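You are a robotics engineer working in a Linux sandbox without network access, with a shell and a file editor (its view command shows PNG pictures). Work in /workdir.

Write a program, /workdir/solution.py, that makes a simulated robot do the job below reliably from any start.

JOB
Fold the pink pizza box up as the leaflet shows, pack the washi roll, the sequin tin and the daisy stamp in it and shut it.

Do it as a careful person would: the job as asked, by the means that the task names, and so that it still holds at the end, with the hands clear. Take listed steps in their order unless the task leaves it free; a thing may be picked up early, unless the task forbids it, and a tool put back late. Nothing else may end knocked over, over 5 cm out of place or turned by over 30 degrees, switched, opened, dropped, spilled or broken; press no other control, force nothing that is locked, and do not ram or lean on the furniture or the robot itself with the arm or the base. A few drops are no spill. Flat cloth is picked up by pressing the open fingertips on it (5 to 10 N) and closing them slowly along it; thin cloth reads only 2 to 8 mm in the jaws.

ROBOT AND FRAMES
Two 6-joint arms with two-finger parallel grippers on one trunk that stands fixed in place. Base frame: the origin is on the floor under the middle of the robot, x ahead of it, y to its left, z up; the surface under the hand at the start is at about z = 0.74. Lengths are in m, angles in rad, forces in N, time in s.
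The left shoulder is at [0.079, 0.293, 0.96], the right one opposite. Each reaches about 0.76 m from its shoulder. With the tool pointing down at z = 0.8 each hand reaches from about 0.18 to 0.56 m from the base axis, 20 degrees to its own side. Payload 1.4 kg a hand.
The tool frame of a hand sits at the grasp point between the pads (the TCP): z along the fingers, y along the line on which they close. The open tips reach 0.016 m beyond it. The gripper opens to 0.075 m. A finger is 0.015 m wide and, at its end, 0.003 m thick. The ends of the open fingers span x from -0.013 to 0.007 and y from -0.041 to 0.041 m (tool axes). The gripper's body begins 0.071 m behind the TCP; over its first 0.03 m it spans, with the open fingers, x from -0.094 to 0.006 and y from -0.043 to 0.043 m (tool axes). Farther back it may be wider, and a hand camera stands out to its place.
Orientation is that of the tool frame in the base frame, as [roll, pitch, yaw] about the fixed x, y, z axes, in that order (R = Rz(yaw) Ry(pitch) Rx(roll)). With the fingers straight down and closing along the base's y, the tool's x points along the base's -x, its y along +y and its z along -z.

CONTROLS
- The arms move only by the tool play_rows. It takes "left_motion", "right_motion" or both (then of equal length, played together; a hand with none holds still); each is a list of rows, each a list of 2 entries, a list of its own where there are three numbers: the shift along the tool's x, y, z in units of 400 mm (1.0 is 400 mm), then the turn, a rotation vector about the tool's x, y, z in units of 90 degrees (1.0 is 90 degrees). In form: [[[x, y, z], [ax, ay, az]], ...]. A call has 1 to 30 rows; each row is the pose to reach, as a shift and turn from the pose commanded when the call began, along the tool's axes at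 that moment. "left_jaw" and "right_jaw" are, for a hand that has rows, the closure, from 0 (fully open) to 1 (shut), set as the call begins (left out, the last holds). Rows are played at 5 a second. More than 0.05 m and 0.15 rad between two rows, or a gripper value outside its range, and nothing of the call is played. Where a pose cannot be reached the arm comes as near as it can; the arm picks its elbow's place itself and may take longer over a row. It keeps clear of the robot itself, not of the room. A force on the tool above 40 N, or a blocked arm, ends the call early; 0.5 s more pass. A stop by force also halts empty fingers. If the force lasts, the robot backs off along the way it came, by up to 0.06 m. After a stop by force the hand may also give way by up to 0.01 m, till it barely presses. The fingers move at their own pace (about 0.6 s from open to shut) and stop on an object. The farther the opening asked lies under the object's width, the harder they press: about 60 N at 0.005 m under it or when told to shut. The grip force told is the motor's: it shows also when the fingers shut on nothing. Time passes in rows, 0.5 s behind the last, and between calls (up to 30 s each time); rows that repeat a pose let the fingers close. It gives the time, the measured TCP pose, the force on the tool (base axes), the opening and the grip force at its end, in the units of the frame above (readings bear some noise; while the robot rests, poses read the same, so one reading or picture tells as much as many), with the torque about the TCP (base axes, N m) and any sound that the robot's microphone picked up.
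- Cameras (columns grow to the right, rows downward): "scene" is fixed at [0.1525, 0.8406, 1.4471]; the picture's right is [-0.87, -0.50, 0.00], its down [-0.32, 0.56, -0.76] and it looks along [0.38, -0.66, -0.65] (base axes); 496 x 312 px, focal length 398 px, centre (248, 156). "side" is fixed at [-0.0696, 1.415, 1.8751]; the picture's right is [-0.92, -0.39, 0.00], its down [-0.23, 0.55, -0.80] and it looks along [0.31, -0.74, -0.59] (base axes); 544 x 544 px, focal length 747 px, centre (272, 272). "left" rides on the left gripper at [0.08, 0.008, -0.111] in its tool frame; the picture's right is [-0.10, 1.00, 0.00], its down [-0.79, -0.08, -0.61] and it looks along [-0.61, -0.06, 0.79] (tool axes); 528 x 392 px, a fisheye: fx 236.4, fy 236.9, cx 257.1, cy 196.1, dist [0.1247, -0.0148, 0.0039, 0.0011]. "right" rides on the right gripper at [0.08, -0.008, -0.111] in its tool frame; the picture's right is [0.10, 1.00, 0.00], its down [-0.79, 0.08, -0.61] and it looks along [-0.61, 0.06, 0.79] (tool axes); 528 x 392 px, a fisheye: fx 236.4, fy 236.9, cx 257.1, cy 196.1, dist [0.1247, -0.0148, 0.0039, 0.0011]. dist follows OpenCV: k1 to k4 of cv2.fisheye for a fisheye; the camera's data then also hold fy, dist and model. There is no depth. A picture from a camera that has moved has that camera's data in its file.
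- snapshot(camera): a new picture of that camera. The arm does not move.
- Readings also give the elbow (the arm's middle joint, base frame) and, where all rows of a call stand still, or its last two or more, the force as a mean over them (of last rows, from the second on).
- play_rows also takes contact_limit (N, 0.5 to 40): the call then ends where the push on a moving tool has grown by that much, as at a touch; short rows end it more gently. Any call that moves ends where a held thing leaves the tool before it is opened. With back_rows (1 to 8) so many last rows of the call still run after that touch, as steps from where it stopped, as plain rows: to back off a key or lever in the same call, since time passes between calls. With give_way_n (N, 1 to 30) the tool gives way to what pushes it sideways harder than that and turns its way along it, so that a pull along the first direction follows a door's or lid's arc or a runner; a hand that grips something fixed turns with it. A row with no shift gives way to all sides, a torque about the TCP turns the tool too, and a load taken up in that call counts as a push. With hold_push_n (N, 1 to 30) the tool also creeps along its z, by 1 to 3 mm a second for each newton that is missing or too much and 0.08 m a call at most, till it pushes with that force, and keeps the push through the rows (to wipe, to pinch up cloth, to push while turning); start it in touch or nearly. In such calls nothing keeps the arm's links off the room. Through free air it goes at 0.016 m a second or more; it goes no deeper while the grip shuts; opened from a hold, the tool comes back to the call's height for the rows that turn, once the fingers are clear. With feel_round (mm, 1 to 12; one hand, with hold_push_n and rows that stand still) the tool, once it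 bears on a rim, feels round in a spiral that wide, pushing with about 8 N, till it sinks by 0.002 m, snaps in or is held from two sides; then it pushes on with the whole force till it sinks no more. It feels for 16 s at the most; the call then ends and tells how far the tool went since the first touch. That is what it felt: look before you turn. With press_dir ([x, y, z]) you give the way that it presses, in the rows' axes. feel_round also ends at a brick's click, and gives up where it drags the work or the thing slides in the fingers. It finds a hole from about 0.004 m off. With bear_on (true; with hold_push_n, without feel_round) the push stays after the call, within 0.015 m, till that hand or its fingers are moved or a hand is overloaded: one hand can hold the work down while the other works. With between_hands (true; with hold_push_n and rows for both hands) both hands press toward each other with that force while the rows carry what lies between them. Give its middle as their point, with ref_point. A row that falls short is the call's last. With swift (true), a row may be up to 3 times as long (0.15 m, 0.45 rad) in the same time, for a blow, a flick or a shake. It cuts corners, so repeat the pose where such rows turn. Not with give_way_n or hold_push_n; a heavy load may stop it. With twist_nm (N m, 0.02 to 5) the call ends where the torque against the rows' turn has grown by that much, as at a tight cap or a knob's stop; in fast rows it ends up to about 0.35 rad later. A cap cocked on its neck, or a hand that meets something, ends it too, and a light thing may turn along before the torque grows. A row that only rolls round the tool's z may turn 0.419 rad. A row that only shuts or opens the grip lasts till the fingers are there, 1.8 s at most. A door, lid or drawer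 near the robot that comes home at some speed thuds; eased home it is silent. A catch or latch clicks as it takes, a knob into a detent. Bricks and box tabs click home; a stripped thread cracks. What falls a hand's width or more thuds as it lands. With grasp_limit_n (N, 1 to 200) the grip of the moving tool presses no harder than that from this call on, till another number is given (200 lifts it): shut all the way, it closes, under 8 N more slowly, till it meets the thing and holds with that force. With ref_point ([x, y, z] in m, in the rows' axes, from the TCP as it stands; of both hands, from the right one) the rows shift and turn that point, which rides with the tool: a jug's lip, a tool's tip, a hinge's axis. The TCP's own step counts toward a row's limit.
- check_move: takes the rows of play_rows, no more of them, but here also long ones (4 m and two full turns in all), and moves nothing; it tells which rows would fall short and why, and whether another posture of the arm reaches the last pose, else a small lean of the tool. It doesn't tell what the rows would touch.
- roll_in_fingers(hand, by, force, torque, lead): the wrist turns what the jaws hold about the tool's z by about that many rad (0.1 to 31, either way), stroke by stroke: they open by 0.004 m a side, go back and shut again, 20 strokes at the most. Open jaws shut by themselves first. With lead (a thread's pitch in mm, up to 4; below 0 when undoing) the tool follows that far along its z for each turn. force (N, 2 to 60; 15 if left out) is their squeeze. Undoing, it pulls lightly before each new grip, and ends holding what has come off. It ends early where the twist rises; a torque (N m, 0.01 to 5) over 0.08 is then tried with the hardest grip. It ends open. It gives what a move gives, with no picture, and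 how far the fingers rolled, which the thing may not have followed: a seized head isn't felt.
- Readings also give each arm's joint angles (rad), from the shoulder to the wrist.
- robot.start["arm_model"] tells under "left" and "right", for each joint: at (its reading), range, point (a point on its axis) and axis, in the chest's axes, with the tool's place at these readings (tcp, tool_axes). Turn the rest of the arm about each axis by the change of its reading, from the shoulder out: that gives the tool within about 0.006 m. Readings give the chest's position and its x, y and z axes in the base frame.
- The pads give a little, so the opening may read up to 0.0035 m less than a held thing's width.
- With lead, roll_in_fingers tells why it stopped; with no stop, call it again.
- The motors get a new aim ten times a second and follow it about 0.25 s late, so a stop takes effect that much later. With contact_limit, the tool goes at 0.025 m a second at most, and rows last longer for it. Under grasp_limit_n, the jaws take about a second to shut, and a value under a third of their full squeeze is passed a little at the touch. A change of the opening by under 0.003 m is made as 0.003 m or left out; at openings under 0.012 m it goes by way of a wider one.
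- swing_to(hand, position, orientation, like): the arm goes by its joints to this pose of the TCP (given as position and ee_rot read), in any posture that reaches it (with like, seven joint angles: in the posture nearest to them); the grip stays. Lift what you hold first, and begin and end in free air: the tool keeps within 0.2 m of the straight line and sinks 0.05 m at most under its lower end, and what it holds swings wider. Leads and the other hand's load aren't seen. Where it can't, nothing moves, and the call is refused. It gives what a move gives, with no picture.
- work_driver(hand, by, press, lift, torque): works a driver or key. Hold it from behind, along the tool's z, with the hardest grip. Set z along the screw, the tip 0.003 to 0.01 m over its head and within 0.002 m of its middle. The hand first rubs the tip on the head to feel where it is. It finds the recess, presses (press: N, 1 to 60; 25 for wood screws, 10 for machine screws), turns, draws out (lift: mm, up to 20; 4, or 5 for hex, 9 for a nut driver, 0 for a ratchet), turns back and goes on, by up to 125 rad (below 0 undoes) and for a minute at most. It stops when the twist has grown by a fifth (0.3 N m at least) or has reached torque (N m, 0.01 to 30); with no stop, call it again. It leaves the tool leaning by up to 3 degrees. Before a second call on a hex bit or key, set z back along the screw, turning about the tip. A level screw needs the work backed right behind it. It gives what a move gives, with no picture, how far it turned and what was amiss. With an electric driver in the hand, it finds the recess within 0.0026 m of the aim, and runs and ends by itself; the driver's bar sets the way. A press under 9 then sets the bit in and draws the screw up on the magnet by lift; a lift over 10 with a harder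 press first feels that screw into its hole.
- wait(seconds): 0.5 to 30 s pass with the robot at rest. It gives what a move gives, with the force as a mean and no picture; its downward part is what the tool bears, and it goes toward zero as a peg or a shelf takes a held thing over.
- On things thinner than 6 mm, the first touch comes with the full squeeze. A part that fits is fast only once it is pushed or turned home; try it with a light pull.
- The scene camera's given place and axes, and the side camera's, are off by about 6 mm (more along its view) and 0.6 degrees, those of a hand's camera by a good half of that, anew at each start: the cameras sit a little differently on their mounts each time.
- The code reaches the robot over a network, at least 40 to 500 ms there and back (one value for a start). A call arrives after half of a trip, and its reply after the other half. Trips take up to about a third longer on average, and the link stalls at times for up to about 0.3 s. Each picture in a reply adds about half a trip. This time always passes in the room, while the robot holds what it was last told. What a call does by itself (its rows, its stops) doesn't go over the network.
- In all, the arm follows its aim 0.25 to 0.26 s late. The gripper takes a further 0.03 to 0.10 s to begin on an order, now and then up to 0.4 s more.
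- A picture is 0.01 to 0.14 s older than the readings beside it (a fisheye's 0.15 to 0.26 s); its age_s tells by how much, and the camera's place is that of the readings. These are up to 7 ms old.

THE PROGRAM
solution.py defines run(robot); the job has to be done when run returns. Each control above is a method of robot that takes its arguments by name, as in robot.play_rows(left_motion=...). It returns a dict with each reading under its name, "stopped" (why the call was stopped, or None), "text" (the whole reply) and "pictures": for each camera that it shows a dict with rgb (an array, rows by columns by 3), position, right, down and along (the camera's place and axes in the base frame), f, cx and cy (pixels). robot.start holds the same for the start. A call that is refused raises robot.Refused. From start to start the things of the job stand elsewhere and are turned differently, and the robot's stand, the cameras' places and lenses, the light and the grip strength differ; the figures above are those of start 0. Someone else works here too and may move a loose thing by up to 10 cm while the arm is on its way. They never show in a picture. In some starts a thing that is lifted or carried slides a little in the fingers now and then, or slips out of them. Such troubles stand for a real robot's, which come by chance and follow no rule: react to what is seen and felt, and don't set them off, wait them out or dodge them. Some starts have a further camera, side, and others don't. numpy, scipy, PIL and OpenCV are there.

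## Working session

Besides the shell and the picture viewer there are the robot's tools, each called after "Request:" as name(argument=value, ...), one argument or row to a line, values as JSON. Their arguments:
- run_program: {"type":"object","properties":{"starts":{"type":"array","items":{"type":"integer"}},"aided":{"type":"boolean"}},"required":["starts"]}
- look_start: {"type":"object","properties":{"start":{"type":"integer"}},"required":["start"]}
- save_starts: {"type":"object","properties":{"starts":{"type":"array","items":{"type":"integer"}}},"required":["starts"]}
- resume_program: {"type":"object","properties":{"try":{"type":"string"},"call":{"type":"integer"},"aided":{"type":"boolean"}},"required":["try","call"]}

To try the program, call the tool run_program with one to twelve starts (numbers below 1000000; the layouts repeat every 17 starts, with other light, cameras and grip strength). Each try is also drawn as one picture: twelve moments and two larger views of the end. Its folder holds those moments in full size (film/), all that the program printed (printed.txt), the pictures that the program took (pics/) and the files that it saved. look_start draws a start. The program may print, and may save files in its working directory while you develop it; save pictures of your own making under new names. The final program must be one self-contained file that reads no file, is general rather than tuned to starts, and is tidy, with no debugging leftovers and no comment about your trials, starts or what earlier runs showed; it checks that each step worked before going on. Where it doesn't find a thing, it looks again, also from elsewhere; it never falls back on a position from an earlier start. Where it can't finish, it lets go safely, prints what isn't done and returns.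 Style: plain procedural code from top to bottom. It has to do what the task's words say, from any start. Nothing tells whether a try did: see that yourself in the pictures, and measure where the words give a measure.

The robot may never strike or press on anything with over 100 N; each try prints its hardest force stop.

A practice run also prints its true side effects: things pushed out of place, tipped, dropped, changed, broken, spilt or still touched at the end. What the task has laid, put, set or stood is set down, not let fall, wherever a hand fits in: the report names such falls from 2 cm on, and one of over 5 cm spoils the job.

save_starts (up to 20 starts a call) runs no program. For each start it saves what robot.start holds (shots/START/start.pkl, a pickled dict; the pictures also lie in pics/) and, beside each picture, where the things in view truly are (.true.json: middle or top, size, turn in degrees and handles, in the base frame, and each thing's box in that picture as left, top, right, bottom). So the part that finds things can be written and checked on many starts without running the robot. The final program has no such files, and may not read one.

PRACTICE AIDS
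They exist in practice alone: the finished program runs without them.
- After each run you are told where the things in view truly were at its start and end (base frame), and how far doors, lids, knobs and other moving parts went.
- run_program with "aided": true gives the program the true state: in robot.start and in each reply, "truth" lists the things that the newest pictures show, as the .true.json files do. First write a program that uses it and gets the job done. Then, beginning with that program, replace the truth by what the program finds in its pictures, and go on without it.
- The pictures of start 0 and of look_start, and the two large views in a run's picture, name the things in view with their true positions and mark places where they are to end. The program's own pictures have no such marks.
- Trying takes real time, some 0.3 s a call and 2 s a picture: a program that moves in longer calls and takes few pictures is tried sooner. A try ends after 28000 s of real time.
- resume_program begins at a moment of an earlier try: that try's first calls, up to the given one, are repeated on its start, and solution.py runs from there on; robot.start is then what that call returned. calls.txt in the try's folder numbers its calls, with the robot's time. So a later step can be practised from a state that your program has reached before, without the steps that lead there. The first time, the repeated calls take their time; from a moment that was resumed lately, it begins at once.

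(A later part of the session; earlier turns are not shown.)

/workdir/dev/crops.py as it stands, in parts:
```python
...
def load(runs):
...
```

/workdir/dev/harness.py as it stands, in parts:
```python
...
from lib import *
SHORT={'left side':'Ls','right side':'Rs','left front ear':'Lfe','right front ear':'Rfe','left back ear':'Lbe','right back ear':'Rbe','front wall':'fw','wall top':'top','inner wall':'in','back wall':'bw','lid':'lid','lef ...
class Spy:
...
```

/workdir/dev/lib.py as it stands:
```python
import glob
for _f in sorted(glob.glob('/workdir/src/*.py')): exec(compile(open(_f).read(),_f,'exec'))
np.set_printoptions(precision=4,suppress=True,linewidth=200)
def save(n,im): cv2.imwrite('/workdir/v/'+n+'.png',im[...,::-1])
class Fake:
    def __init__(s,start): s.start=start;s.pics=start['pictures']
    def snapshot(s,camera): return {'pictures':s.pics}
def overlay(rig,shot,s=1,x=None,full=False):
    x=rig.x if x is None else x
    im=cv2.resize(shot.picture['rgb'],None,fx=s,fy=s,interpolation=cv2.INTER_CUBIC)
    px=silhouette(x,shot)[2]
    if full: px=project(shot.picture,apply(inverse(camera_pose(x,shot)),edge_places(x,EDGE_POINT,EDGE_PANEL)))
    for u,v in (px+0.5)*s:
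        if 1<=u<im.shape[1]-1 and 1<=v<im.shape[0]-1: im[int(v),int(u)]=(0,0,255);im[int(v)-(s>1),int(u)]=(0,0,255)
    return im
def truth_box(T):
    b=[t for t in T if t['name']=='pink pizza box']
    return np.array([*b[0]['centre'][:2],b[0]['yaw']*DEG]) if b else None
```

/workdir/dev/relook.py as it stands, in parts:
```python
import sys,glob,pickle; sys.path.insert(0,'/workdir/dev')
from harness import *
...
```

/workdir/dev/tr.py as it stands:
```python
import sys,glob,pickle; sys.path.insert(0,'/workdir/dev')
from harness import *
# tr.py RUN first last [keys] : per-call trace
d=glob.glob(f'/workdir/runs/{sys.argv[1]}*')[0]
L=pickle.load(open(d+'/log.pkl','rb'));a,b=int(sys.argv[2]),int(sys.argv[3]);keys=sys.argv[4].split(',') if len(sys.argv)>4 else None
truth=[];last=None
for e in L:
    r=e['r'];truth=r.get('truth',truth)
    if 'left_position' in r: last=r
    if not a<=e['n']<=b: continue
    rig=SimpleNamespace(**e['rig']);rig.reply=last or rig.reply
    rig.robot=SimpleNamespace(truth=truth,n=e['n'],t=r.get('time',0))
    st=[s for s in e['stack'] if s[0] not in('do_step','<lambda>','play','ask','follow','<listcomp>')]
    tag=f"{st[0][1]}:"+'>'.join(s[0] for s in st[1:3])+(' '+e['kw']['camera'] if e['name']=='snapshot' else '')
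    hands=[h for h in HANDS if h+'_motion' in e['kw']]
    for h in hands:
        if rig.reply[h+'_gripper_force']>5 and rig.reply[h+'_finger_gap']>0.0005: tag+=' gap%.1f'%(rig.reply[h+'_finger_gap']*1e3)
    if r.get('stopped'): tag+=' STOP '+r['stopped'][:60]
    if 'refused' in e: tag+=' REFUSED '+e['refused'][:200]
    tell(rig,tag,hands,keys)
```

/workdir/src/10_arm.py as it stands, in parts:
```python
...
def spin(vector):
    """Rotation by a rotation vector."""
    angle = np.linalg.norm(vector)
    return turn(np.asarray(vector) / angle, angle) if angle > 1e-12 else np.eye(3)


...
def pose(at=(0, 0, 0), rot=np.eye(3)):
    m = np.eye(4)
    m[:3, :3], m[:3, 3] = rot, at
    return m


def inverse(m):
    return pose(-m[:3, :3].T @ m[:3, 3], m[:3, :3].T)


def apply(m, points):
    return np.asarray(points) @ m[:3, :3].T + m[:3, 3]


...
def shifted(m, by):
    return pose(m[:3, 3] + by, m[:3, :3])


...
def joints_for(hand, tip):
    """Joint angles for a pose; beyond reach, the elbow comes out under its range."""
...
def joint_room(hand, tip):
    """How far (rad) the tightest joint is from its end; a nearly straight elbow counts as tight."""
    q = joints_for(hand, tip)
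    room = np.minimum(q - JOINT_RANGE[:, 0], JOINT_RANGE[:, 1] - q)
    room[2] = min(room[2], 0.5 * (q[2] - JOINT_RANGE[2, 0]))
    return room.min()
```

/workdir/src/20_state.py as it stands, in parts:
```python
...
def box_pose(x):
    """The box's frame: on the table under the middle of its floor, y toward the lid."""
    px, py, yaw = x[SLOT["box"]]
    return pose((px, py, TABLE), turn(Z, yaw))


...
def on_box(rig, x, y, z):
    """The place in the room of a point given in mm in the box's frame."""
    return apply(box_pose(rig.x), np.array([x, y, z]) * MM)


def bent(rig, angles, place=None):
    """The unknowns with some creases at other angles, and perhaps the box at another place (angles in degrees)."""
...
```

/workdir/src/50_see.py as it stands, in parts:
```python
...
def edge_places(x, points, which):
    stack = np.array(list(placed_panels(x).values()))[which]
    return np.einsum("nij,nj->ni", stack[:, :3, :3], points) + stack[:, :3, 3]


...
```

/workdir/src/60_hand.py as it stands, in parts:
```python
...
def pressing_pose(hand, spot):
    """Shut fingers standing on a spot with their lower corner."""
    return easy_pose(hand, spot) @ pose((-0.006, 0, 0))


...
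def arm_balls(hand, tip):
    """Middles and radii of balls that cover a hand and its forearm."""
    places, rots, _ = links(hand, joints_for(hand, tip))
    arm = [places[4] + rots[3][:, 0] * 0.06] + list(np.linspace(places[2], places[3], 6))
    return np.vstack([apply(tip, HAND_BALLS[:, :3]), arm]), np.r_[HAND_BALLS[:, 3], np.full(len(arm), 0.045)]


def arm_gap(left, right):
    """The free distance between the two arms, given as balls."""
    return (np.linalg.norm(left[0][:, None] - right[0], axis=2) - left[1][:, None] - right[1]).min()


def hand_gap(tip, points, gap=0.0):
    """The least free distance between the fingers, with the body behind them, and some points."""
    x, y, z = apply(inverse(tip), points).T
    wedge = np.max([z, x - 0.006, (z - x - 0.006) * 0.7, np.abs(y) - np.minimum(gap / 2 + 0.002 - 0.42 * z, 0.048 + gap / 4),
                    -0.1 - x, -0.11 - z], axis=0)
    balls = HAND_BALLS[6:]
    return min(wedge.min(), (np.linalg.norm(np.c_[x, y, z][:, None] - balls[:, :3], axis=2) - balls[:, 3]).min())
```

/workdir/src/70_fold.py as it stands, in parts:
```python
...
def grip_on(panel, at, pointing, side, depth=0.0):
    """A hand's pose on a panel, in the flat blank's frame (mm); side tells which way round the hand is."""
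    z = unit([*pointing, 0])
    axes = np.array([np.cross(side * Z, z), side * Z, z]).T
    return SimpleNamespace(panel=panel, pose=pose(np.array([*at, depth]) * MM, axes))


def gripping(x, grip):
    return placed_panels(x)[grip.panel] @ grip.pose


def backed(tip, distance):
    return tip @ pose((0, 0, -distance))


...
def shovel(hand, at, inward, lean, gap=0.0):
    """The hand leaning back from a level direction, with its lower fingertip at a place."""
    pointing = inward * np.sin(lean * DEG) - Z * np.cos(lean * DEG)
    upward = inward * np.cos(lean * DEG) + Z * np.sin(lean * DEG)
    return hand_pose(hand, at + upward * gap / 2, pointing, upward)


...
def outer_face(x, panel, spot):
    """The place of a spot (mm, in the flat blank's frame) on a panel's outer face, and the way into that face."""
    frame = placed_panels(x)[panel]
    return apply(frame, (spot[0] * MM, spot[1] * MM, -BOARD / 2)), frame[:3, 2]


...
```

```bash
cd /workdir; cat > dev/eargap.py <<'E'
import sys,pickle; sys.path.insert(0,'/workdir/dev')
from harness import *
for ear,m,way in (("left front ear",3,FRONT_EARS_WAY),("right front ear",4,FRONT_EARS_WAY),("left back ear",5,BACK_EARS_WAY),("right back ear",6,BACK_EARS_WAY)):
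    rig=SimpleNamespace(**pickle.load(open('/workdir/runs/096_start42/mark_%02d.pkl'%m,'rb')));rig.x=bent(rig,{},way[-1])
    across, along = (-1 if "left" in ear else 1), (-1 if "front" in ear else 1)
    side=list(PANELS).index(ear.split()[0]+' side')
    for at,lean in (((109,103),0),((109,108),0),((109,103),10),((109,103),15),((109,105),20),((109,107),12)):
        grip=grip_on(ear,(across*at[0],along*at[1]),(-across,-along*np.tan(lean*DEG)),-1)
        x=bent(rig,{ear:148});P=edge_places(x,EDGE_POINT,EDGE_PANEL)
        g=[hand_gap(shifted(gripping(x,grip),-dz*Z),P[EDGE_PANEL==side],0.003)-0.0014 for dz in (0,0.006)]
        room=[joint_room('left',gripping(bent(rig,{ear:a}),grip)) for a in (0,40,80,120,148,155)]
        body=min((apply(gripping(bent(rig,{ear:a}),grip),HAND_BALLS[:,:3])[:,0]-HAND_BALLS[:,3]).min() for a in range(0,150,10))
        print(ear,at,lean,np.round(np.array(g)*1e3,1),np.round(room,2),round(body,3))
E
python3 dev/eargap.py; cat dev/relook.py | head -30; python3 - <<'E'
import pickle
for r in ('096_start45','096_start39'):
  print([(e['n'],e['kw']['camera']) for e in pickle.load(open(f'/workdir/runs/{r}/log.pkl','rb')) if e['name']=='snapshot' and any(s[0]=='fold_ear' for s in e['stack'])][:8])
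E
```

```text
left front ear (109, 103) 0 [-1.3 -5.3] [0.42 0.41 0.4  0.41 0.41 0.42] 0.328
left front ear (109, 108) 0 [ 0.1 -3.1] [0.42 0.42 0.42 0.42 0.42 0.42] 0.323
left front ear (109, 103) 10 [ 1.5 -1.7] [0.41 0.59 0.63 0.61 0.54 0.51] 0.304
left front ear (109, 103) 15 [ 2.5 -0.8] [0.39 0.63 0.7  0.67 0.59 0.55] 0.292
left front ear (109, 105) 20 [5.1 1.9] [0.37 0.68 0.76 0.72 0.62 0.58] 0.28
left front ear (109, 107) 12 [4.  0.8] [0.4  0.61 0.67 0.64 0.57 0.53] 0.295
right front ear (109, 103) 0 [4.4 3.5] [0.65 0.86 0.91 0.92 0.87 0.83] 0.2
right front ear (109, 108) 0 [6.4 5.6] [0.65 0.88 0.9  0.91 0.88 0.85] 0.198
right front ear (109, 103) 10 [7.  4.4] [0.7  0.87 0.76 0.77 0.87 0.9 ] 0.195
right front ear (109, 103) 15 [7.6 6.1] [0.73 0.78 0.64 0.66 0.78 0.82] 0.193
right front ear (109, 105) 20 [8.3 7.1] [0.78 0.69 0.52 0.55 0.68 0.73] 0.191
right front ear (109, 107) 12 [8.1 6.6] [0.72 0.83 0.7  0.72 0.82 0.86] 0.193
left back ear (109, 103) 0 [4.4 3.5] [0.88 0.9  0.91 0.82 0.67 0.61] 0.222
left back ear (109, 108) 0 [6.4 5.6] [0.9  0.89 0.9  0.84 0.67 0.63] 0.227
left back ear (109, 103) 10 [7.  4.5] [0.85 0.73 0.75 0.9  0.72 0.66] 0.246
left back ear (109, 103) 15 [7.6 6.2] [0.76 0.62 0.64 0.83 0.75 0.68] 0.253
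left back ear (109, 105) 20 [8.3 7.2] [0.66 0.5  0.53 0.75 0.8  0.71] 0.254
left back ear (109, 107) 12 [8.1 6.6] [0.8  0.68 0.7  0.86 0.74 0.67] 0.252
right back ear (109, 103) 0 [-1.3 -4.8] [0.13 0.66 0.65 0.65 0.65 0.66] 0.319
right back ear (109, 108) 0 [ 0.1 -2.7] [0.12 0.67 0.67 0.67 0.67 0.67] 0.314
right back ear (109, 103) 10 [ 1.5 -1.2] [0.05 0.7  0.76 0.78 0.76 0.75] 0.296
right back ear (109, 103) 15 [ 2.5 -0.3] [0.01 0.72 0.81 0.83 0.8  0.79] 0.285
right back ear (109, 105) 20 [5.1 2.5] [-0.04  0.68  0.86  0.9   0.85  0.83] 0.273
right back ear (109, 107) 12 [4.  1.3] [0.03 0.71 0.79 0.81 0.78 0.77] 0.287
import sys,glob,pickle; sys.path.insert(0,'/workdir/dev')
from harness import *
import lib
# relook.py RUN n1,n2,.. [creases] : refit logged snapshots and draw them
d=glob.glob(f'/workdir/runs/{sys.argv[1]}*')[0]
L={e['n']:e for e in pickle.load(open(d+'/log.pkl','rb'))};ns=[int(a) for a in sys.argv[2].split(',')]
creases=sys.argv[3].split(',') if len(sys.argv)>3 else []
rig=SimpleNamespace(**L[ns[0]]['rig'])
class R:
    def snapshot(s,camera): return [L[n]['r'] for n in ns if L[n]['kw']['camera']==camera][0]
rig.robot=R()
shots=[take(rig,L[n]['kw']['camera']) for n in ns]
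def st(): return ' '.join(f'{h[:7]}={crease(rig,h):.0f}' for h in HINGES)+' '+str(rig.x[SLOT['box']]*[1e3,1e3,1/DEG])
print('before',st())
top=[overlay(rig,s) for s in shots]
for s in shots: print(s.camera,'share',fit_box(rig,s))
print(st())
for c in creases: print(c,search_crease(rig,shots,c),crease(rig,c))
if creases:
    for s in shots: print(s.camera,'share',fit_box(rig,s))
print('after',st())
bot=[overlay(rig,s) for s in shots]
H=max(i.shape[0] for i in top)
pad=lambda i:np.pad(i,((0,H-i.shape[0]),(0,0),(0,0)))
save('a',np.vstack([np.hstack([pad(i) for i in r]) for r in (top,bot)]))
[(132, 'left'), (133, 'right'), (150, 'left'), (151, 'right'), (167, 'left'), (168, 'right'), (185, 'left'), (186, 'right')]
[(143, 'left'), (144, 'right'), (161, 'left'), (162, 'right'), (178, 'left'), (179, 'right'), (196, 'left'), (197, 'right')]
```

```bash
cd /workdir; python3 - <<'E'
import sys,pickle; sys.path.insert(0,'/workdir/dev')
from harness import *
rig=SimpleNamespace(**pickle.load(open('/workdir/runs/096_start42/mark_06.pkl','rb')))
ear='right back ear'
for place in [(0.37,0.33,-10),(0.36,0.33,-10),(0.35,0.33,-10),(0.37,0.32,-10),(0.37,0.33,-5)]:
  rig.x=bent(rig,{},place)
  for at,lean,side in (((109,103),0,-1),((109,106),12,-1),((109,105),20,-1),((109,103),0,1)):
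    grip=grip_on(ear,at,(-1,-np.tan(lean*DEG)),side)
    print(place,at,lean,side,[ (np.round(joints_for('left',gripping(bent(rig,{ear:a}),grip)),2).tolist()) for a in (0,148)],round(joint_room('left',backed(gripping(bent(rig,{ear:0}),grip),0.04)),2))
E
python3 dev/relook.py 096_start45 132,133 "left front ear" | cut -c1-250
```

```text
(0.37, 0.33, -10) (109, 103) 0 -1 [[-0.18, 0.73, 1.61, 0.84, 1.59, -1.92], [-0.2, 0.76, 1.56, 0.87, 1.59, 0.64]] 0.13
(0.37, 0.33, -10) (109, 106) 12 -1 [[-0.27, 0.8, 1.46, 1.01, 1.4, -2.02], [-0.14, 0.6, 1.81, 0.61, 1.72, 0.69]] 0.01
(0.37, 0.33, -10) (109, 105) 20 -1 [[-0.32, 0.87, 1.34, 1.14, 1.29, -2.09], [-0.09, 0.52, 1.95, 0.45, 1.82, 0.71]] -0.06
(0.37, 0.33, -10) (109, 103) 0 1 [[-0.36, 0.86, 1.36, 0.95, 1.6, 1.03], [-0.05, 0.54, 1.93, 0.71, 1.58, -2.36]] 0.45
(0.36, 0.33, -10) (109, 103) 0 -1 [[-0.18, 0.7, 1.67, 0.82, 1.59, -1.93], [-0.21, 0.72, 1.62, 0.84, 1.59, 0.63]] 0.12
(0.36, 0.33, -10) (109, 106) 12 -1 [[-0.28, 0.77, 1.52, 0.99, 1.4, -2.03], [-0.14, 0.57, 1.86, 0.59, 1.72, 0.68]] 0.01
(0.36, 0.33, -10) (109, 105) 20 -1 [[-0.33, 0.83, 1.41, 1.11, 1.29, -2.1], [-0.1, 0.49, 2.0, 0.43, 1.82, 0.71]] -0.07
(0.36, 0.33, -10) (109, 103) 0 1 [[-0.37, 0.83, 1.43, 0.92, 1.6, 1.03], [-0.06, 0.51, 1.98, 0.69, 1.58, -2.36]] 0.48
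(0.35, 0.33, -10) (109, 103) 0 -1 [[-0.19, 0.67, 1.72, 0.79, 1.59, -1.93], [-0.21, 0.69, 1.68, 0.81, 1.59, 0.63]] 0.12
(0.35, 0.33, -10) (109, 106) 12 -1 [[-0.28, 0.73, 1.58, 0.96, 1.4, -2.03], [-0.15, 0.54, 1.91, 0.57, 1.72, 0.68]] -0.0
(0.35, 0.33, -10) (109, 105) 20 -1 [[-0.34, 0.8, 1.47, 1.09, 1.29, -2.1], [-0.1, 0.46, 2.05, 0.41, 1.82, 0.7]] -0.08
(0.35, 0.33, -10) (109, 103) 0 1 [[-0.38, 0.79, 1.49, 0.9, 1.6, 1.02], [-0.06, 0.48, 2.03, 0.67, 1.58, -2.36]] 0.51
(0.37, 0.32, -10) (109, 103) 0 -1 [[-0.15, 0.72, 1.62, 0.84, 1.59, -1.9], [-0.18, 0.75, 1.57, 0.86, 1.59, 0.66]] 0.15
(0.37, 0.32, -10) (109, 106) 12 -1 [[-0.25, 0.79, 1.47, 1.0, 1.4, -2.0], [-0.11, 0.6, 1.82, 0.61, 1.72, 0.71]] 0.04
(0.37, 0.32, -10) (109, 105) 20 -1 [[-0.3, 0.85, 1.36, 1.12, 1.28, -2.07], [-0.07, 0.52, 1.95, 0.46, 1.82, 0.74]] -0.04
(0.37, 0.32, -10) (109, 103) 0 1 [[-0.34, 0.85, 1.38, 0.94, 1.59, 1.06], [-0.03, 0.54, 1.93, 0.71, 1.58, -2.33]] 0.46
(0.37, 0.33, -5) (109, 103) 0 -1 [[-0.2, 0.72, 1.62, 0.84, 1.59, -1.86], [-0.23, 0.75, 1.58, 0.86, 1.59, 0.7]] 0.19
(0.37, 0.33, -5) (109, 106) 12 -1 [[-0.29, 0.78, 1.49, 0.99, 1.4, -1.96], [-0.16, 0.6, 1.81, 0.62, 1.73, 0.76]] 0.08
(0.37, 0.33, -5) (109, 105) 20 -1 [[-0.35, 0.84, 1.39, 1.1, 1.28, -2.03], [-0.11, 0.53, 1.94, 0.47, 1.83, 0.78]] -0.0
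(0.37, 0.33, -5) (109, 103) 0 1 [[-0.39, 0.84, 1.41, 0.93, 1.59, 1.09], [-0.06, 0.54, 1.92, 0.72, 1.58, -2.28]] 0.47
before left si=84 right s=86 left fr=0 right f=0 left ba=0 right b=0 front w=-0 wall to=-0 inner w=-0 back wa=-0 lid=-0 left wi=0 right w=0 flap=-0 floor=0 [ 410.  375. -154.]
left share 0.7229437229437229
right share 0.6049382716049383
left si=85 right s=86 left fr=0 right f=0 left ba=0 right b=0 front w=-0 wall to=-0 inner w=-0 back wa=-0 lid=-0 left wi=0 right w=0 flap=-0 floor=0 [ 407.9181  372.2035 -153.7974]
left front ear False 0.03694937463845526
left share 0.7324561403508771
right share 0.6358024691358025
after left si=85 right s=86 left fr=0 right f=0 left ba=0 right b=0 front w=-0 wall to=-0 inner w=-0 back wa=-0 lid=-0 left wi=0 right w=0 flap=-0 floor=0 [ 408.1254  371.9452 -153.7157]
```

View /workdir/v/a.png

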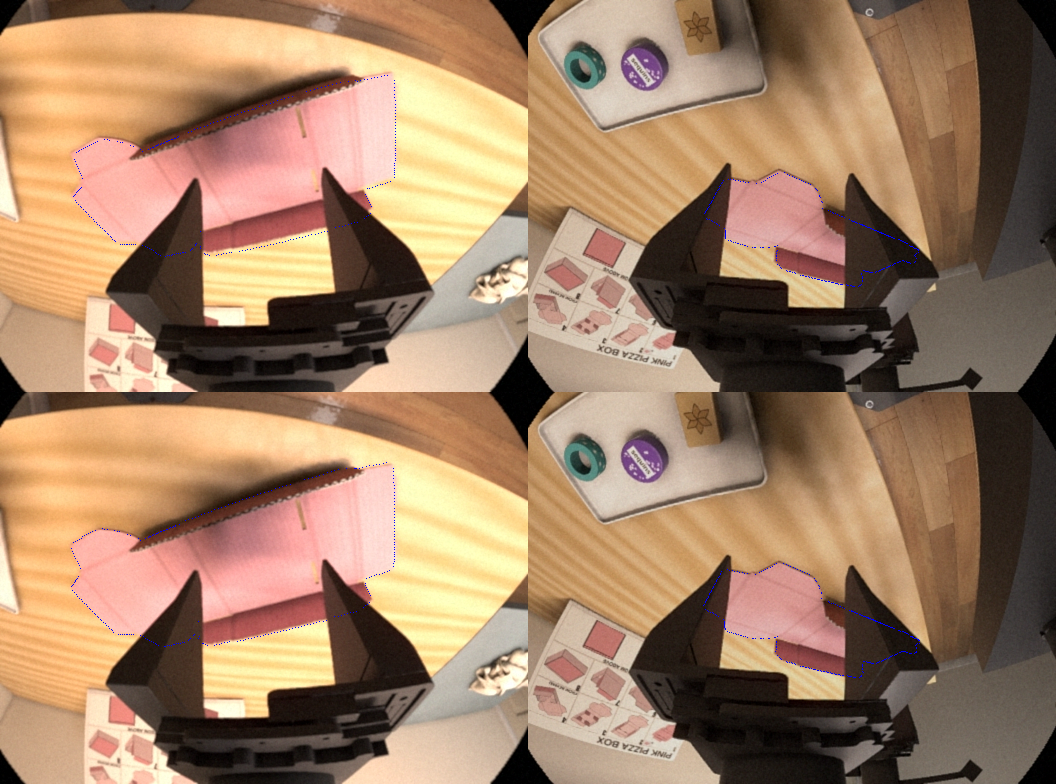

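```bash
cd /workdir; python3 dev/relook.py 096_start45 150,151 "left front ear" | cut -c1-150
```

```text
before left si=85 right s=86 left fr=87 right f=0 left ba=0 right b=0 front w=-0 wall to=-0 inner w=-0 back wa=-0 lid=-0 left wi=0 right w=0 flap=-0 f
left share 0.7532467532467533
right share 0.7547169811320755
left si=85 right s=86 left fr=87 right f=0 left ba=0 right b=0 front w=-0 wall to=-0 inner w=-0 back wa=-0 lid=-0 left wi=0 right w=0 flap=-0 floor=0 
left front ear True 68.0
left share 0.7876106194690266
right share 0.75
after left si=86 right s=86 left fr=68 right f=0 left ba=0 right b=0 front w=-0 wall to=-0 inner w=-0 back wa=-0 lid=-0 left wi=0 right w=0 flap=-0 fl
```

View /workdir/v/a.png

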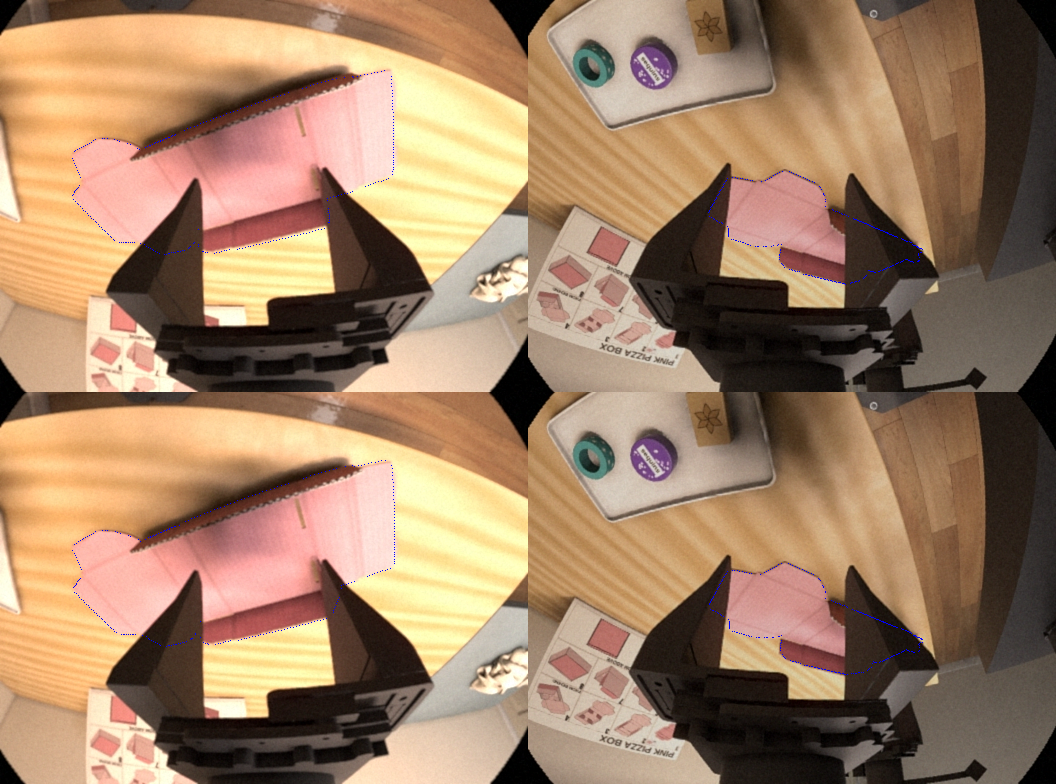

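```bash
cd /workdir; grep -v "stops so far" runs/096_start41/trace.txt | grep -B3 -A3 "^Tried" | cut -c1-230;  grep -v "stops so far" runs/096_start36/trace.txt | grep -B3 -A3 "^Tried" | cut -c1-230; grep -v "stops so far" runs/092_start21/trace.txt | grep -B3 -A3 "^Tried" | cut -c1-230; python3 dev/body.py 096 | cut -c1-220
```

```text
[264 739s] #9 roll the inner wall over: Rfe=90 Lbe=86 Rbe=87 fw=89 top=89 in=90 box 356,174,2 est-1+2-0
      fits l55r63 l73r66l66r67l85r73l82r70 l83r74
   [273] ["left hand out of reach, approached as far as the arm can: row 3 (row 3: the arm would meet the robot's body; short by 0.005 m and 0.0 rad)"]
Tried to fold the back wall up, but a move ended early (left hand out of reach, approached as far as the arm can: row 3 (row 3: the arm would meet the robot's body; short by 0.005 m and 0.0 rad)).
[305 844s] #10 fold the back wall up: Ls=89 Rs=89 Lbe=87 Rbe=88 top=88 in=92 bw=40 flap=1 box 470,173,31 est+0+2+0
      fits l79 s91s73l85r74 l85 l74
[324 902s] #11 fold the left wing in: Ls=89 Rs=89 Lfe=90 Lbe=87 Rbe=88 fw=90 top=88 in=93 bw=42 flap=-1 box 463,190,32 tilt 8 est-1+1+1
      fits l52r72 l64r72l55r83l80r83l75r84 l85r84
[337 927s] #10 fold the back wall up: Ls=89 Rs=89 Lfe=90 Rfe=90 Lbe=88 Rbe=88 fw=90 top=89 in=91 bw=40 flap=1 box 479,175,31 est-5+5+1
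      fits l73 l69
Tried to fold the left wing in, but the box wasn't where it was looked for.
[381 1054s] #11 fold the left wing in: Ls=89 Rs=89 Lfe=90 Lbe=87 Rbe=87 fw=90 top=87 in=94 bw=41 lid=-1 flap=-1 box 466,183,32 tilt 7 est-5+7+0
      fits l49r30! l49r28s37s06! s69s67l69r72 l53r18 l82r31
[399 1109s] #12 fold the right wing in: Ls=89 Rs=89 Lfe=90 Lbe=87 Rbe=87 fw=90 top=87 in=94 bw=39 Rw=89 box 405,174,61 est-4+7+1
      fits l54r61 l67r78l84r86l82r83 l76r86
[292 816s] #10 fold the back wall up: Ls=89 Rs=89 Lfe=90 Rfe=90 Lbe=88 Rbe=88 fw=90 top=89 in=92 bw=40 flap=1 box 473,173,31 est-1+0+0
      fits l80 l77
Tried to fold the left wing in, but the box wasn't where it was looked for.
[336 936s] #11 fold the left wing in: Ls=89 Rs=89 Lfe=90 Lbe=87 Rbe=87 fw=90 top=87 in=93 bw=41 flap=-1 box 463,190,33 tilt 7 est-3+1-1
      fits l45r16! l45r19s44s38! s68s65l75r51 l50r18 l76r26
[354 987s] #12 fold the right wing in: Ls=89 Rs=89 Lfe=90 Lbe=87 Rbe=87 fw=90 top=87 in=93 bw=40 lid=-1 Rw=91 box 405,181,62 est-0+2-0
('left', 'find_box', 'travel') 149 232 161 154 253 210 160 194 157 158 233 225 | 096_start34 1 ball 10 [ 171.   94. 1131.]
('right', 'find_box', 'travel') 188 201 202 199 158 170 199 199 199 180 201 146 | 096_start45 1 ball 10 [ 168.  -99. 1143.]
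('right', 'learn_arms', 'travel') 202 196 209 200 166 203 198 201 186 201 200 194 | 096_start38 11 ball 10 [188.  98. 930.]
('left', 'learn_arms', 'travel') 186 222 194 216 133 278 232 144 152 173 189 218 | 096_start38 21 ball 10 [146. 251. 884.]
('right', 'fold_right_side', 'raise_side', 'get_under') 190 176 189 181 196 187 185 195 186 191 190 176 | 096_start35 93 ball 10 [198.  75. 860.]
('right', 'fold_right_side', 'raise_side', 'go') 200 184 198 192 205 197 195 205 196 201 200 186 | 096_start35 95 ball 10 [206.  63. 855.]
('left', 'fold_right_side', 'pinch', 'travel') 172 179 170 174 168 173 173 165 171 171 176 178 | 096_start41 89 ball 10 [187.  37. 857.]
('left', 'fold_right_side', 'pinch', 'go') 179 186 176 180 175 180 180 172 178 178 182 184 | 096_start41 90 ball 10 [194.  46. 856.]
('left', 'fold_right_side', 'pinch', 'shut_on_card') 191 197 189 192 187 191 192 185 191 190 194 195 | 096_start41 91 ball 10 [207.  65. 830.]
('left', 'fold_right_side', 'set_side', 'bend') 182 189 184 185 183 182 186 181 189 182 186 182 | 096_start41 92 ball 10 [202. 222. 830.]
('left', 'fold_right_side', 'set_side', 'let_go') 179 185 178 180 178 179 181 175 182 178 183 180 | 096_start41 97 ball 10 [197. 109. 908.]
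('left', 'fold_right_side', 'set_side', 'look_down') 179 185 178 180 178 179 181 175 182 177 182 179 | 096_start41 98 ball 10 [197. 109. 923.]
('right', 'raise_front_wall', 'get_under') 181 165 179 166 187 176 174 184 180 182 175 162 | 096_start45 242 ball 10 [184. 184. 858.]
('right', 'raise_front_wall', 'go') 191 176 190 177 197 187 184 194 189 191 186 172 | 096_start45 244 ball 10 [194. 172. 859.]
('right', 'roll_inner_wall', 'roll_over') 195 183 198 189 201 197 197 199 193 196 195 179 | 096_start45 275 ball 10 [201.  86. 866.]
('right', 'roll_inner_wall', 'go') 200 187 203 194 205 202 202 204 198 200 200 184 | 096_start45 278 ball 10 [206. 107. 845.]
('right', 'roll_inner_wall', 'seat_tabs', 'bear') 173 160 182 169 190 186 175 189 176 181 179 163 | 096_start35 278 ball 10 [182.  75. 797.]
('right', 'raise_back_wall', 'hold_front', 'pinch') 190 179 192 187 198 192 192 196 190 190 190 174 | 096_start45 307 ball 10 [196. 127. 819.]
('left', 'fold_left_wing', 'fold_on_lid', 'pinch') 154 170 137 161 155 161 162 146 159 158 168 | 096_start36 369 ball 7 [ 173.  187. 1108.]
('left', 'fold_left_wing', 'fold_on_lid', 'bend') 185 201 169 191 185 191 192 178 188 189 199 | 096_start36 372 ball 7 [ 205.  178. 1080.]
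('left', 'fold_right_wing', 'fold_on_lid', 'bend') 173 188 175 176 175 176 176 168 176 178 181 | 096_start41 334 ball 7 [ 204.  180. 1008.]
('right', 'pack', 'set_box_down', 'bend') 197 187 201 194 204 198 199 202 197 198 182 | 096_start45 379 ball 10 [204.  80. 840.]
('right', 'pack', 'set_box_down', 'let_go') 197 187 201 193 204 197 199 202 197 198 182 | 096_start45 382 ball 10 [204.  81. 840.]
('right', 'pack', 'set_box_down', 'travel') 198 189 203 194 205 198 200 203 198 199 183 | 096_start45 383 ball 10 [205.  81. 920.]
('right', 'pack', 'look_for', 'travel') 210 206 219 213 215 214 216 171 167 215 184 | 096_start43 371 ball 10 [ 187. -228. 1097.]
('right', 'pack', 'pick_up', 'travel') 208 204 219 213 174 214 216 171 137 215 184 | 096_start43 374 ball 10 [ 159. -165.  995.]
('right', 'pack', 'pick_up', 'go') 205 204 258 434 173 332 245 196 167 262 248 | 096_start43 376 ball 10 [ 189. -151.  857.]
('right', 'pack', 'pick_up', 'touch_down') 204 202 256 433 172 330 243 194 165 260 247 | 096_start43 378 ball 10 [ 187. -152.  823.]
('right', 'pack', 'pick_up', 'set_jaw') 204 202 256 433 172 330 243 194 165 260 247 | 096_start43 379 ball 10 [ 187. -152.  823.]
('right', 'pack', 'travel') 213 205 218 208 179 218 214 202 174 213 202 | 096_start43 380 ball 10 [ 196. -136.  925.]
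('right', 'shut_lid', 'set_box_down', 'hold_front') 197 186 203 195 208 199 200 202 195 197 182 | 096_start45 452 ball 10 [204.  80. 820.]
```

```bash
cd /workdir; python3 - <<'E'
import sys,pickle; sys.path.insert(0,'/workdir/dev')
from harness import *
L={e['n']:e for e in pickle.load(open('/workdir/runs/096_start41/log.pkl','rb'))}
for n in (271,272,273,274):
    e=L[n];print(n,e['name'],e['stack'][1:5],e['r'].get('left_position'),e['r'].get('left_joint angles'),e['r'].get('left_elbow'))
e=L[273];o=e['rig']['ordered']['left']
for k,row in enumerate(e['kw']['left_motion']):
    t=o@pose(np.array(row[0])*0.4,spin(np.array(row[1])*np.pi/2))@inverse(TIP_TO_TCP);c,r=arm_balls('left',t)
    print(k+1,np.round(t[:3,3],3),np.round(joints_for('left',t),2),np.round(c[[6,7,10,11]],3).tolist())
for r in ('096_start36','092_start21'):
  print([(e['n'],e['kw']['camera']) for e in pickle.load(open(f'/workdir/runs/{r}/log.pkl','rb')) if e['name']=='snapshot' and any(s[0]=='fold_left_wing' for s in e['stack'])])
E
cat dev/refit.py
```

```text
271 play_rows [('raise_back_wall', 229), ('bend', 37), ('follow', 78), ('play', 41)] [0.3286, 0.4061, 0.9147] [-0.356, 0.157, 0.0, 1.904, 0.969, 1.602, -0.009] [0.117, 0.321, 1.2208]
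272 play_rows [('raise_back_wall', 230), ('travel', 122), ('follow', 78), ('play', 41)] [0.282, 0.4227, 0.7706] [-0.911, 0.707, 0.0, 2.056, 0.716, 0.794, -0.546] [0.177, 0.451, 1.1611]
273 play_rows [('raise_back_wall', 231), ('go', 83), ('follow', 78), ('play', 41)] [0.2911, 0.4134, 0.7734] [-0.871, 0.682, 0.0, 2.082, 0.67, 0.782, -0.487] [0.1801, 0.4429, 1.1651]
274 play_rows [('withdraw', 31), ('set_jaw', 42), ('follow', 78), ('play', 41)] [0.2894, 0.4143, 0.7737] [-0.876, 0.682, 0.0, 2.082, 0.677, 0.782, -0.494] [0.1789, 0.4432, 1.1651]
1 [0.301 0.409 0.766] [-0.88  0.68  2.07  0.68  0.77 -0.5 ] [[0.281, 0.513, 0.86], [0.259, 0.544, 0.894], [0.168, 0.449, 0.851], [0.297, 0.586, 0.875]]
2 [0.304 0.404 0.766] [-0.86  0.67  2.08  0.66  0.76 -0.48] [[0.283, 0.509, 0.86], [0.262, 0.539, 0.894], [0.171, 0.444, 0.851], [0.301, 0.581, 0.876]]
3 [0.307 0.399 0.767] [-0.85  0.66  2.1   0.63  0.76 -0.45] [[0.286, 0.504, 0.86], [0.265, 0.534, 0.894], [0.174, 0.439, 0.851], [0.304, 0.576, 0.877]]
4 [0.309 0.394 0.767] [-0.83  0.65  2.11  0.61  0.75 -0.43] [[0.289, 0.499, 0.86], [0.267, 0.53, 0.893], [0.177, 0.435, 0.851], [0.308, 0.571, 0.878]]
5 [0.312 0.389 0.767] [-0.81  0.65  2.12  0.59  0.75 -0.41] [[0.292, 0.495, 0.86], [0.27, 0.525, 0.893], [0.179, 0.43, 0.851], [0.312, 0.566, 0.879]]
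6 [0.315 0.385 0.767] [-0.8   0.64  2.14  0.57  0.74 -0.38] [[0.295, 0.49, 0.86], [0.273, 0.52, 0.893], [0.182, 0.425, 0.851], [0.315, 0.561, 0.88]]
7 [0.315 0.385 0.767] [-0.8   0.64  2.14  0.57  0.74 -0.38] [[0.295, 0.49, 0.86], [0.273, 0.52, 0.893], [0.182, 0.425, 0.851], [0.315, 0.561, 0.88]]
[(341, 'left'), (342, 'right'), (343, 'scene'), (344, 'side'), (366, 'left'), (367, 'right'), (380, 'left'), (381, 'right')]
[(296, 'left'), (297, 'right'), (298, 'scene'), (299, 'side'), (321, 'left'), (322, 'right'), (335, 'left'), (336, 'right')]
import sys,glob,pickle,time; sys.path.insert(0,'/workdir/dev')
from harness import *
import lib,full
# refit.py RUN n1,n2,.. [creases] [wide|near]
d=glob.glob(f'/workdir/runs/{sys.argv[1]}*')[0]
L={e['n']:e for e in pickle.load(open(d+'/log.pkl','rb'))};ns=[int(a) for a in sys.argv[2].split(',')]
creases=[c for c in sys.argv[3].split(',') if c] if len(sys.argv)>3 else []
rig=SimpleNamespace(**L[ns[0]]['rig'])
class R:
    n=0;t=0;truth=L[ns[-1]]['r']['truth']
    def snapshot(s,camera): return [L[n]['r'] for n in ns if L[n]['kw']['camera']==camera][0]
rig.robot=R()
shots=[take(rig,L[n]['kw']['camera']) for n in ns]
search={'wide':(0.3,np.pi),'near':(0.14,0.8)}[sys.argv[4]] if len(sys.argv)>4 else None
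if search and search[0]>0.2: rig.x[SLOT['box']]=0.42,0.18,0
t=time.time();print(lib.fit_all(rig,shots,creases,search),full.SH,'%.1fs'%(time.time()-t))
print(' '.join(f'{SHORT.get(h,h)}={crease(rig,h):.0f}' for h in HINGES));tell(rig,'truth')
```

```bash
cd /workdir; for d in runs/096* runs/092*; do echo -n "$(grep -A1 '#11' $d/trace.txt | tail -1 | awk '{print $2}') "; done; echo; python3 dev/tr.py 096_start36 338 342 bw,lid,box,fw | cut -c1-200; python3 dev/relook.py 096_start36 341,342 | cut -c1-350
```

```text
l60r35 l70r43 l49r30! l74r29 l64r37 l66r41 l57r32 l63r32  l44r14! l57r36 l43r41! l76r42 l45r16! l65r33 l69r44 l58r43 l62r21 l68r31 l73r35 l75r31 l71r44 l65r48 
[338 932s] 272:fold_on_lid>travel fw=90 bw=40 box 479,175,32 est-5+5-0 |l at 7,231,256.7 err -1.5,1.0,-3.3 F [-5  1 -3]
[339 934s] 272:fold_on_lid>bend gap8.7 fw=90 bw=40 box 497,173,32 tilt 34 est-23+7-0 |r at 18,-80,23.9 err -1.8,-3.4,-3.0 F [-3  0  3]
[340 936s] 272:fold_on_lid>look_at_lid fw=90 bw=40 box 497,173,32 tilt 34 est-18+17+0 |l at -2,225,257.1 err -1.3,1.3,-2.9 F [-4  1 -3]
[341 0s] 272:fold_on_lid>look_at_lid left fw=90 bw=40 box 497,173,32 tilt 34 est-18+17+0
[342 0s] 272:fold_on_lid>look_at_lid right fw=90 bw=40 box 497,173,32 tilt 34 est-18+17+0
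before left si=90 right s=90 left fr=90 right f=90 left ba=88 right b=87 front w=90 wall to=90 inner w=90 back wa=42 lid=-1 left wi=-0 right w=-0 flap=0 floor=35 [479. 190.  32.]
left share 0.4970414201183432
right share 0.3050847457627119
left si=90 right s=90 left fr=90 right f=90 left ba=88 right b=87 front w=90 wall to=90 inner w=90 back wa=41 lid=-4 left wi=-0 right w=-0 flap=0 floor=35 [485.5498 188.7279  30.4861]
after left si=90 right s=90 left fr=90 right f=90 left ba=88 right b=87 front w=90 wall to=90 inner w=90 back wa=41 lid=-4 left wi=-0 right w=-0 flap=0 floor=35 [485.5498 188.7279  30.4861]
```

View /workdir/v/a.png

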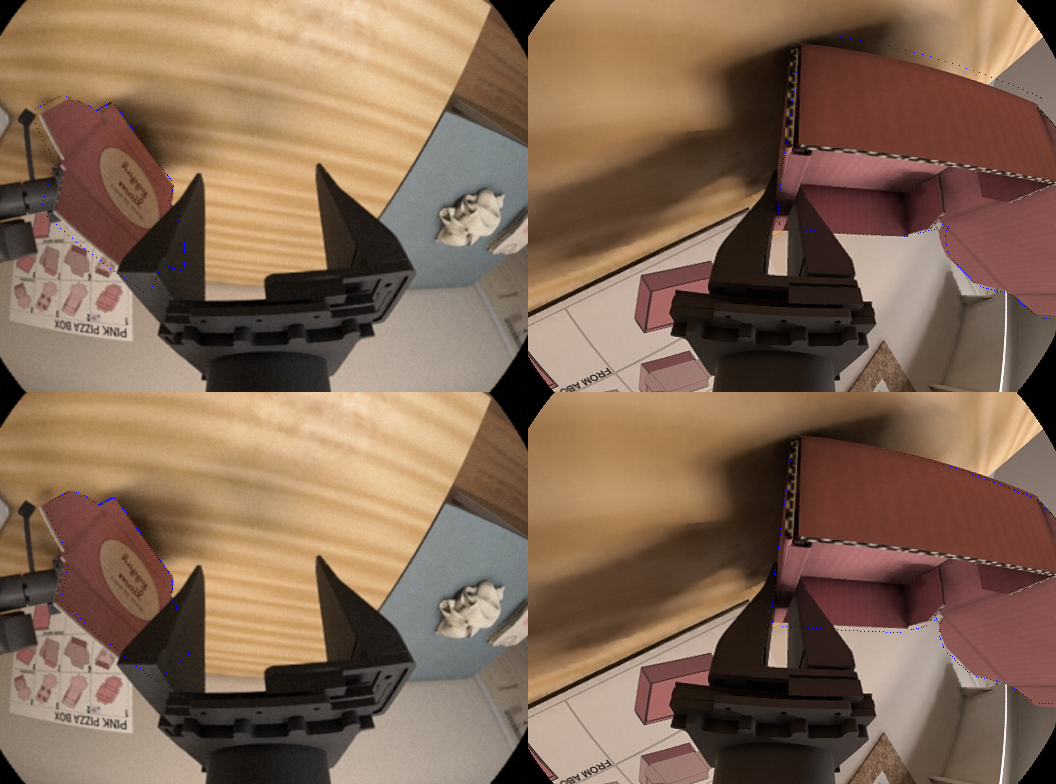

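```bash
cd /workdir; python3 - <<'E'
import sys,pickle; sys.path.insert(0,'/workdir/dev')
from harness import *
rig=SimpleNamespace(**pickle.load(open('/workdir/runs/096_start41/mark_09.pkl','rb')))
for place in [BACK_WALL_PLACE,(0.475,0.172,31),(0.475,0.18,31)]:
  rig.x=bent(rig,{},place);inward=-box_pose(rig.x)[:3,1];R=gripping(rig.x,FRONT_GRIP)
  for sx in (-20,-10,0,10):
    P=[shovel("left", on_box(rig, sx, y, 9), inward, 50, 0.05) for y in (300,268)]
    P+=[shovel('left',outer_face(bent(rig,{'back wall':a}),'flap',(sx,270))[0],inward,l,g) for a,l,g in ((15,49,.05),(30,47,.05),(45,45,.05),(70,45,.025),(92,45,.025),(45,35,.025))]
    print(place,sx,'body',[int((apply(t,HAND_BALLS[:,:3])[:,0]-HAND_BALLS[:,3]).min()*1e3) for t in P],'room',[round(joint_room('left',t),2) for t in P],'gap',int(1e3*min(arm_gap(arm_balls('left',t),arm_balls('right',R)) for t in P)),'R',round(joint_room('right',R),2))
# ears: clearance to the holding hand and to other panels
for ear,m,way,held in (("left front ear",3,FRONT_EARS_WAY,(30,180)),("right back ear",6,BACK_EARS_WAY,(-45,-140))):
    rig=SimpleNamespace(**pickle.load(open('/workdir/runs/096_start42/mark_%02d.pkl'%m,'rb')));rig.x=bent(rig,{},way[-1])
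    across, along = (-1 if "left" in ear else 1), (-1 if "front" in ear else 1)
    R=pressing_pose('right',on_box(rig,*held,2.8))
    for at,lean in (((109,103),0),((109,105),20)):
        grip=grip_on(ear,(across*at[0],along*at[1]),(-across,-along*np.tan(lean*DEG)),-1)
        out=[]
        for a in (0,12,40,70,87,110,130,148):
            x=bent(rig,{ear:a});t=gripping(x,grip);P=edge_places(x,EDGE_POINT,EDGE_PANEL)[EDGE_PANEL!=list(PANELS).index(ear)]
            out.append(f"{a}:{joint_room('left',t):.2f}/{joint_room('left',backed(t,0.04)):.2f}/{1e3*arm_gap(arm_balls('left',t),arm_balls('right',R)):.0f}/{1e3*hand_gap(t,P,0.03 if a==87 else 0.003):.0f}")
        print(ear,lean,' '.join(out))
E
```

```text
(0.465, 0.172, 31) -20 body [151, 167, 171, 183, 201, 234, 273, 207] room [np.float64(0.72), np.float64(0.69), np.float64(0.7), np.float64(0.69), np.float64(0.65), np.float64(0.71), np.float64(0.83), np.float64(0.66)] gap 57 R 0.33
(0.465, 0.172, 31) -10 body [160, 176, 179, 191, 210, 243, 282, 215] room [np.float64(0.72), np.float64(0.69), np.float64(0.7), np.float64(0.68), np.float64(0.64), np.float64(0.7), np.float64(0.82), np.float64(0.65)] gap 57 R 0.33
(0.465, 0.172, 31) 0 body [168, 185, 188, 200, 218, 251, 290, 224] room [np.float64(0.71), np.float64(0.69), np.float64(0.7), np.float64(0.67), np.float64(0.63), np.float64(0.69), np.float64(0.8), np.float64(0.64)] gap 58 R 0.33
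(0.465, 0.172, 31) 10 body [177, 193, 196, 209, 227, 260, 299, 233] room [np.float64(0.7), np.float64(0.69), np.float64(0.7), np.float64(0.65), np.float64(0.62), np.float64(0.67), np.float64(0.77), np.float64(0.62)] gap 60 R 0.33
(0.475, 0.172, 31) -20 body [161, 177, 181, 193, 211, 244, 283, 217] room [np.float64(0.71), np.float64(0.68), np.float64(0.7), np.float64(0.7), np.float64(0.66), np.float64(0.72), np.float64(0.82), np.float64(0.66)] gap 58 R 0.28
(0.475, 0.172, 31) -10 body [170, 186, 189, 201, 220, 253, 292, 225] room [np.float64(0.71), np.float64(0.68), np.float64(0.7), np.float64(0.69), np.float64(0.65), np.float64(0.71), np.float64(0.8), np.float64(0.65)] gap 58 R 0.28
(0.475, 0.172, 31) 0 body [178, 195, 198, 210, 228, 261, 300, 234] room [np.float64(0.71), np.float64(0.68), np.float64(0.69), np.float64(0.67), np.float64(0.64), np.float64(0.69), np.float64(0.77), np.float64(0.64)] gap 59 R 0.28
(0.475, 0.172, 31) 10 body [187, 203, 206, 219, 237, 270, 309, 243] room [np.float64(0.7), np.float64(0.68), np.float64(0.69), np.float64(0.66), np.float64(0.62), np.float64(0.67), np.float64(0.75), np.float64(0.62)] gap 61 R 0.28
(0.475, 0.18, 31) -20 body [161, 177, 181, 193, 211, 244, 283, 217] room [np.float64(0.72), np.float64(0.69), np.float64(0.7), np.float64(0.67), np.float64(0.63), np.float64(0.69), np.float64(0.81), np.float64(0.64)] gap 57 R 0.24
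(0.475, 0.18, 31) -10 body [170, 186, 189, 201, 220, 253, 292, 225] room [np.float64(0.71), np.float64(0.69), np.float64(0.7), np.float64(0.66), np.float64(0.62), np.float64(0.68), np.float64(0.79), np.float64(0.63)] gap 57 R 0.24
(0.475, 0.18, 31) 0 body [178, 195, 198, 210, 228, 261, 300, 234] room [np.float64(0.69), np.float64(0.69), np.float64(0.7), np.float64(0.64), np.float64(0.61), np.float64(0.66), np.float64(0.77), np.float64(0.62)] gap 59 R 0.24
(0.475, 0.18, 31) 10 body [187, 203, 206, 219, 237, 270, 309, 243] room [np.float64(0.67), np.float64(0.68), np.float64(0.7), np.float64(0.63), np.float64(0.6), np.float64(0.65), np.float64(0.74), np.float64(0.6)] gap 60 R 0.24
left front ear 0 0:0.42/0.28/149/15 12:0.42/0.28/150/15 40:0.41/0.27/159/14 70:0.40/0.26/164/12 87:0.40/0.26/162/11 110:0.40/0.26/140/7 130:0.41/0.27/109/4 148:0.41/0.27/97/0
left front ear 20 0:0.37/0.22/182/25 12:0.50/0.36/179/25 40:0.68/0.65/172/27 70:0.75/0.75/162/26 87:0.77/0.76/150/25 110:0.75/0.74/116/18 130:0.69/0.67/65/12 148:0.62/0.53/42/6
right back ear 0 0:0.13/0.13/96/15 12:0.34/0.34/96/15 40:0.66/0.54/105/14 70:0.66/0.54/111/12 87:0.65/0.53/109/11 110:0.65/0.53/88/7 130:0.65/0.53/58/4 148:0.65/0.54/47/0
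right back ear 20 0:-0.04/-0.06/129/24 12:0.17/0.14/125/24 40:0.68/0.64/118/25 70:0.84/0.83/110/26 87:0.88/0.87/98/25 110:0.90/0.90/61/18 130:0.89/0.88/12/12 148:0.85/0.84/-9/6
```

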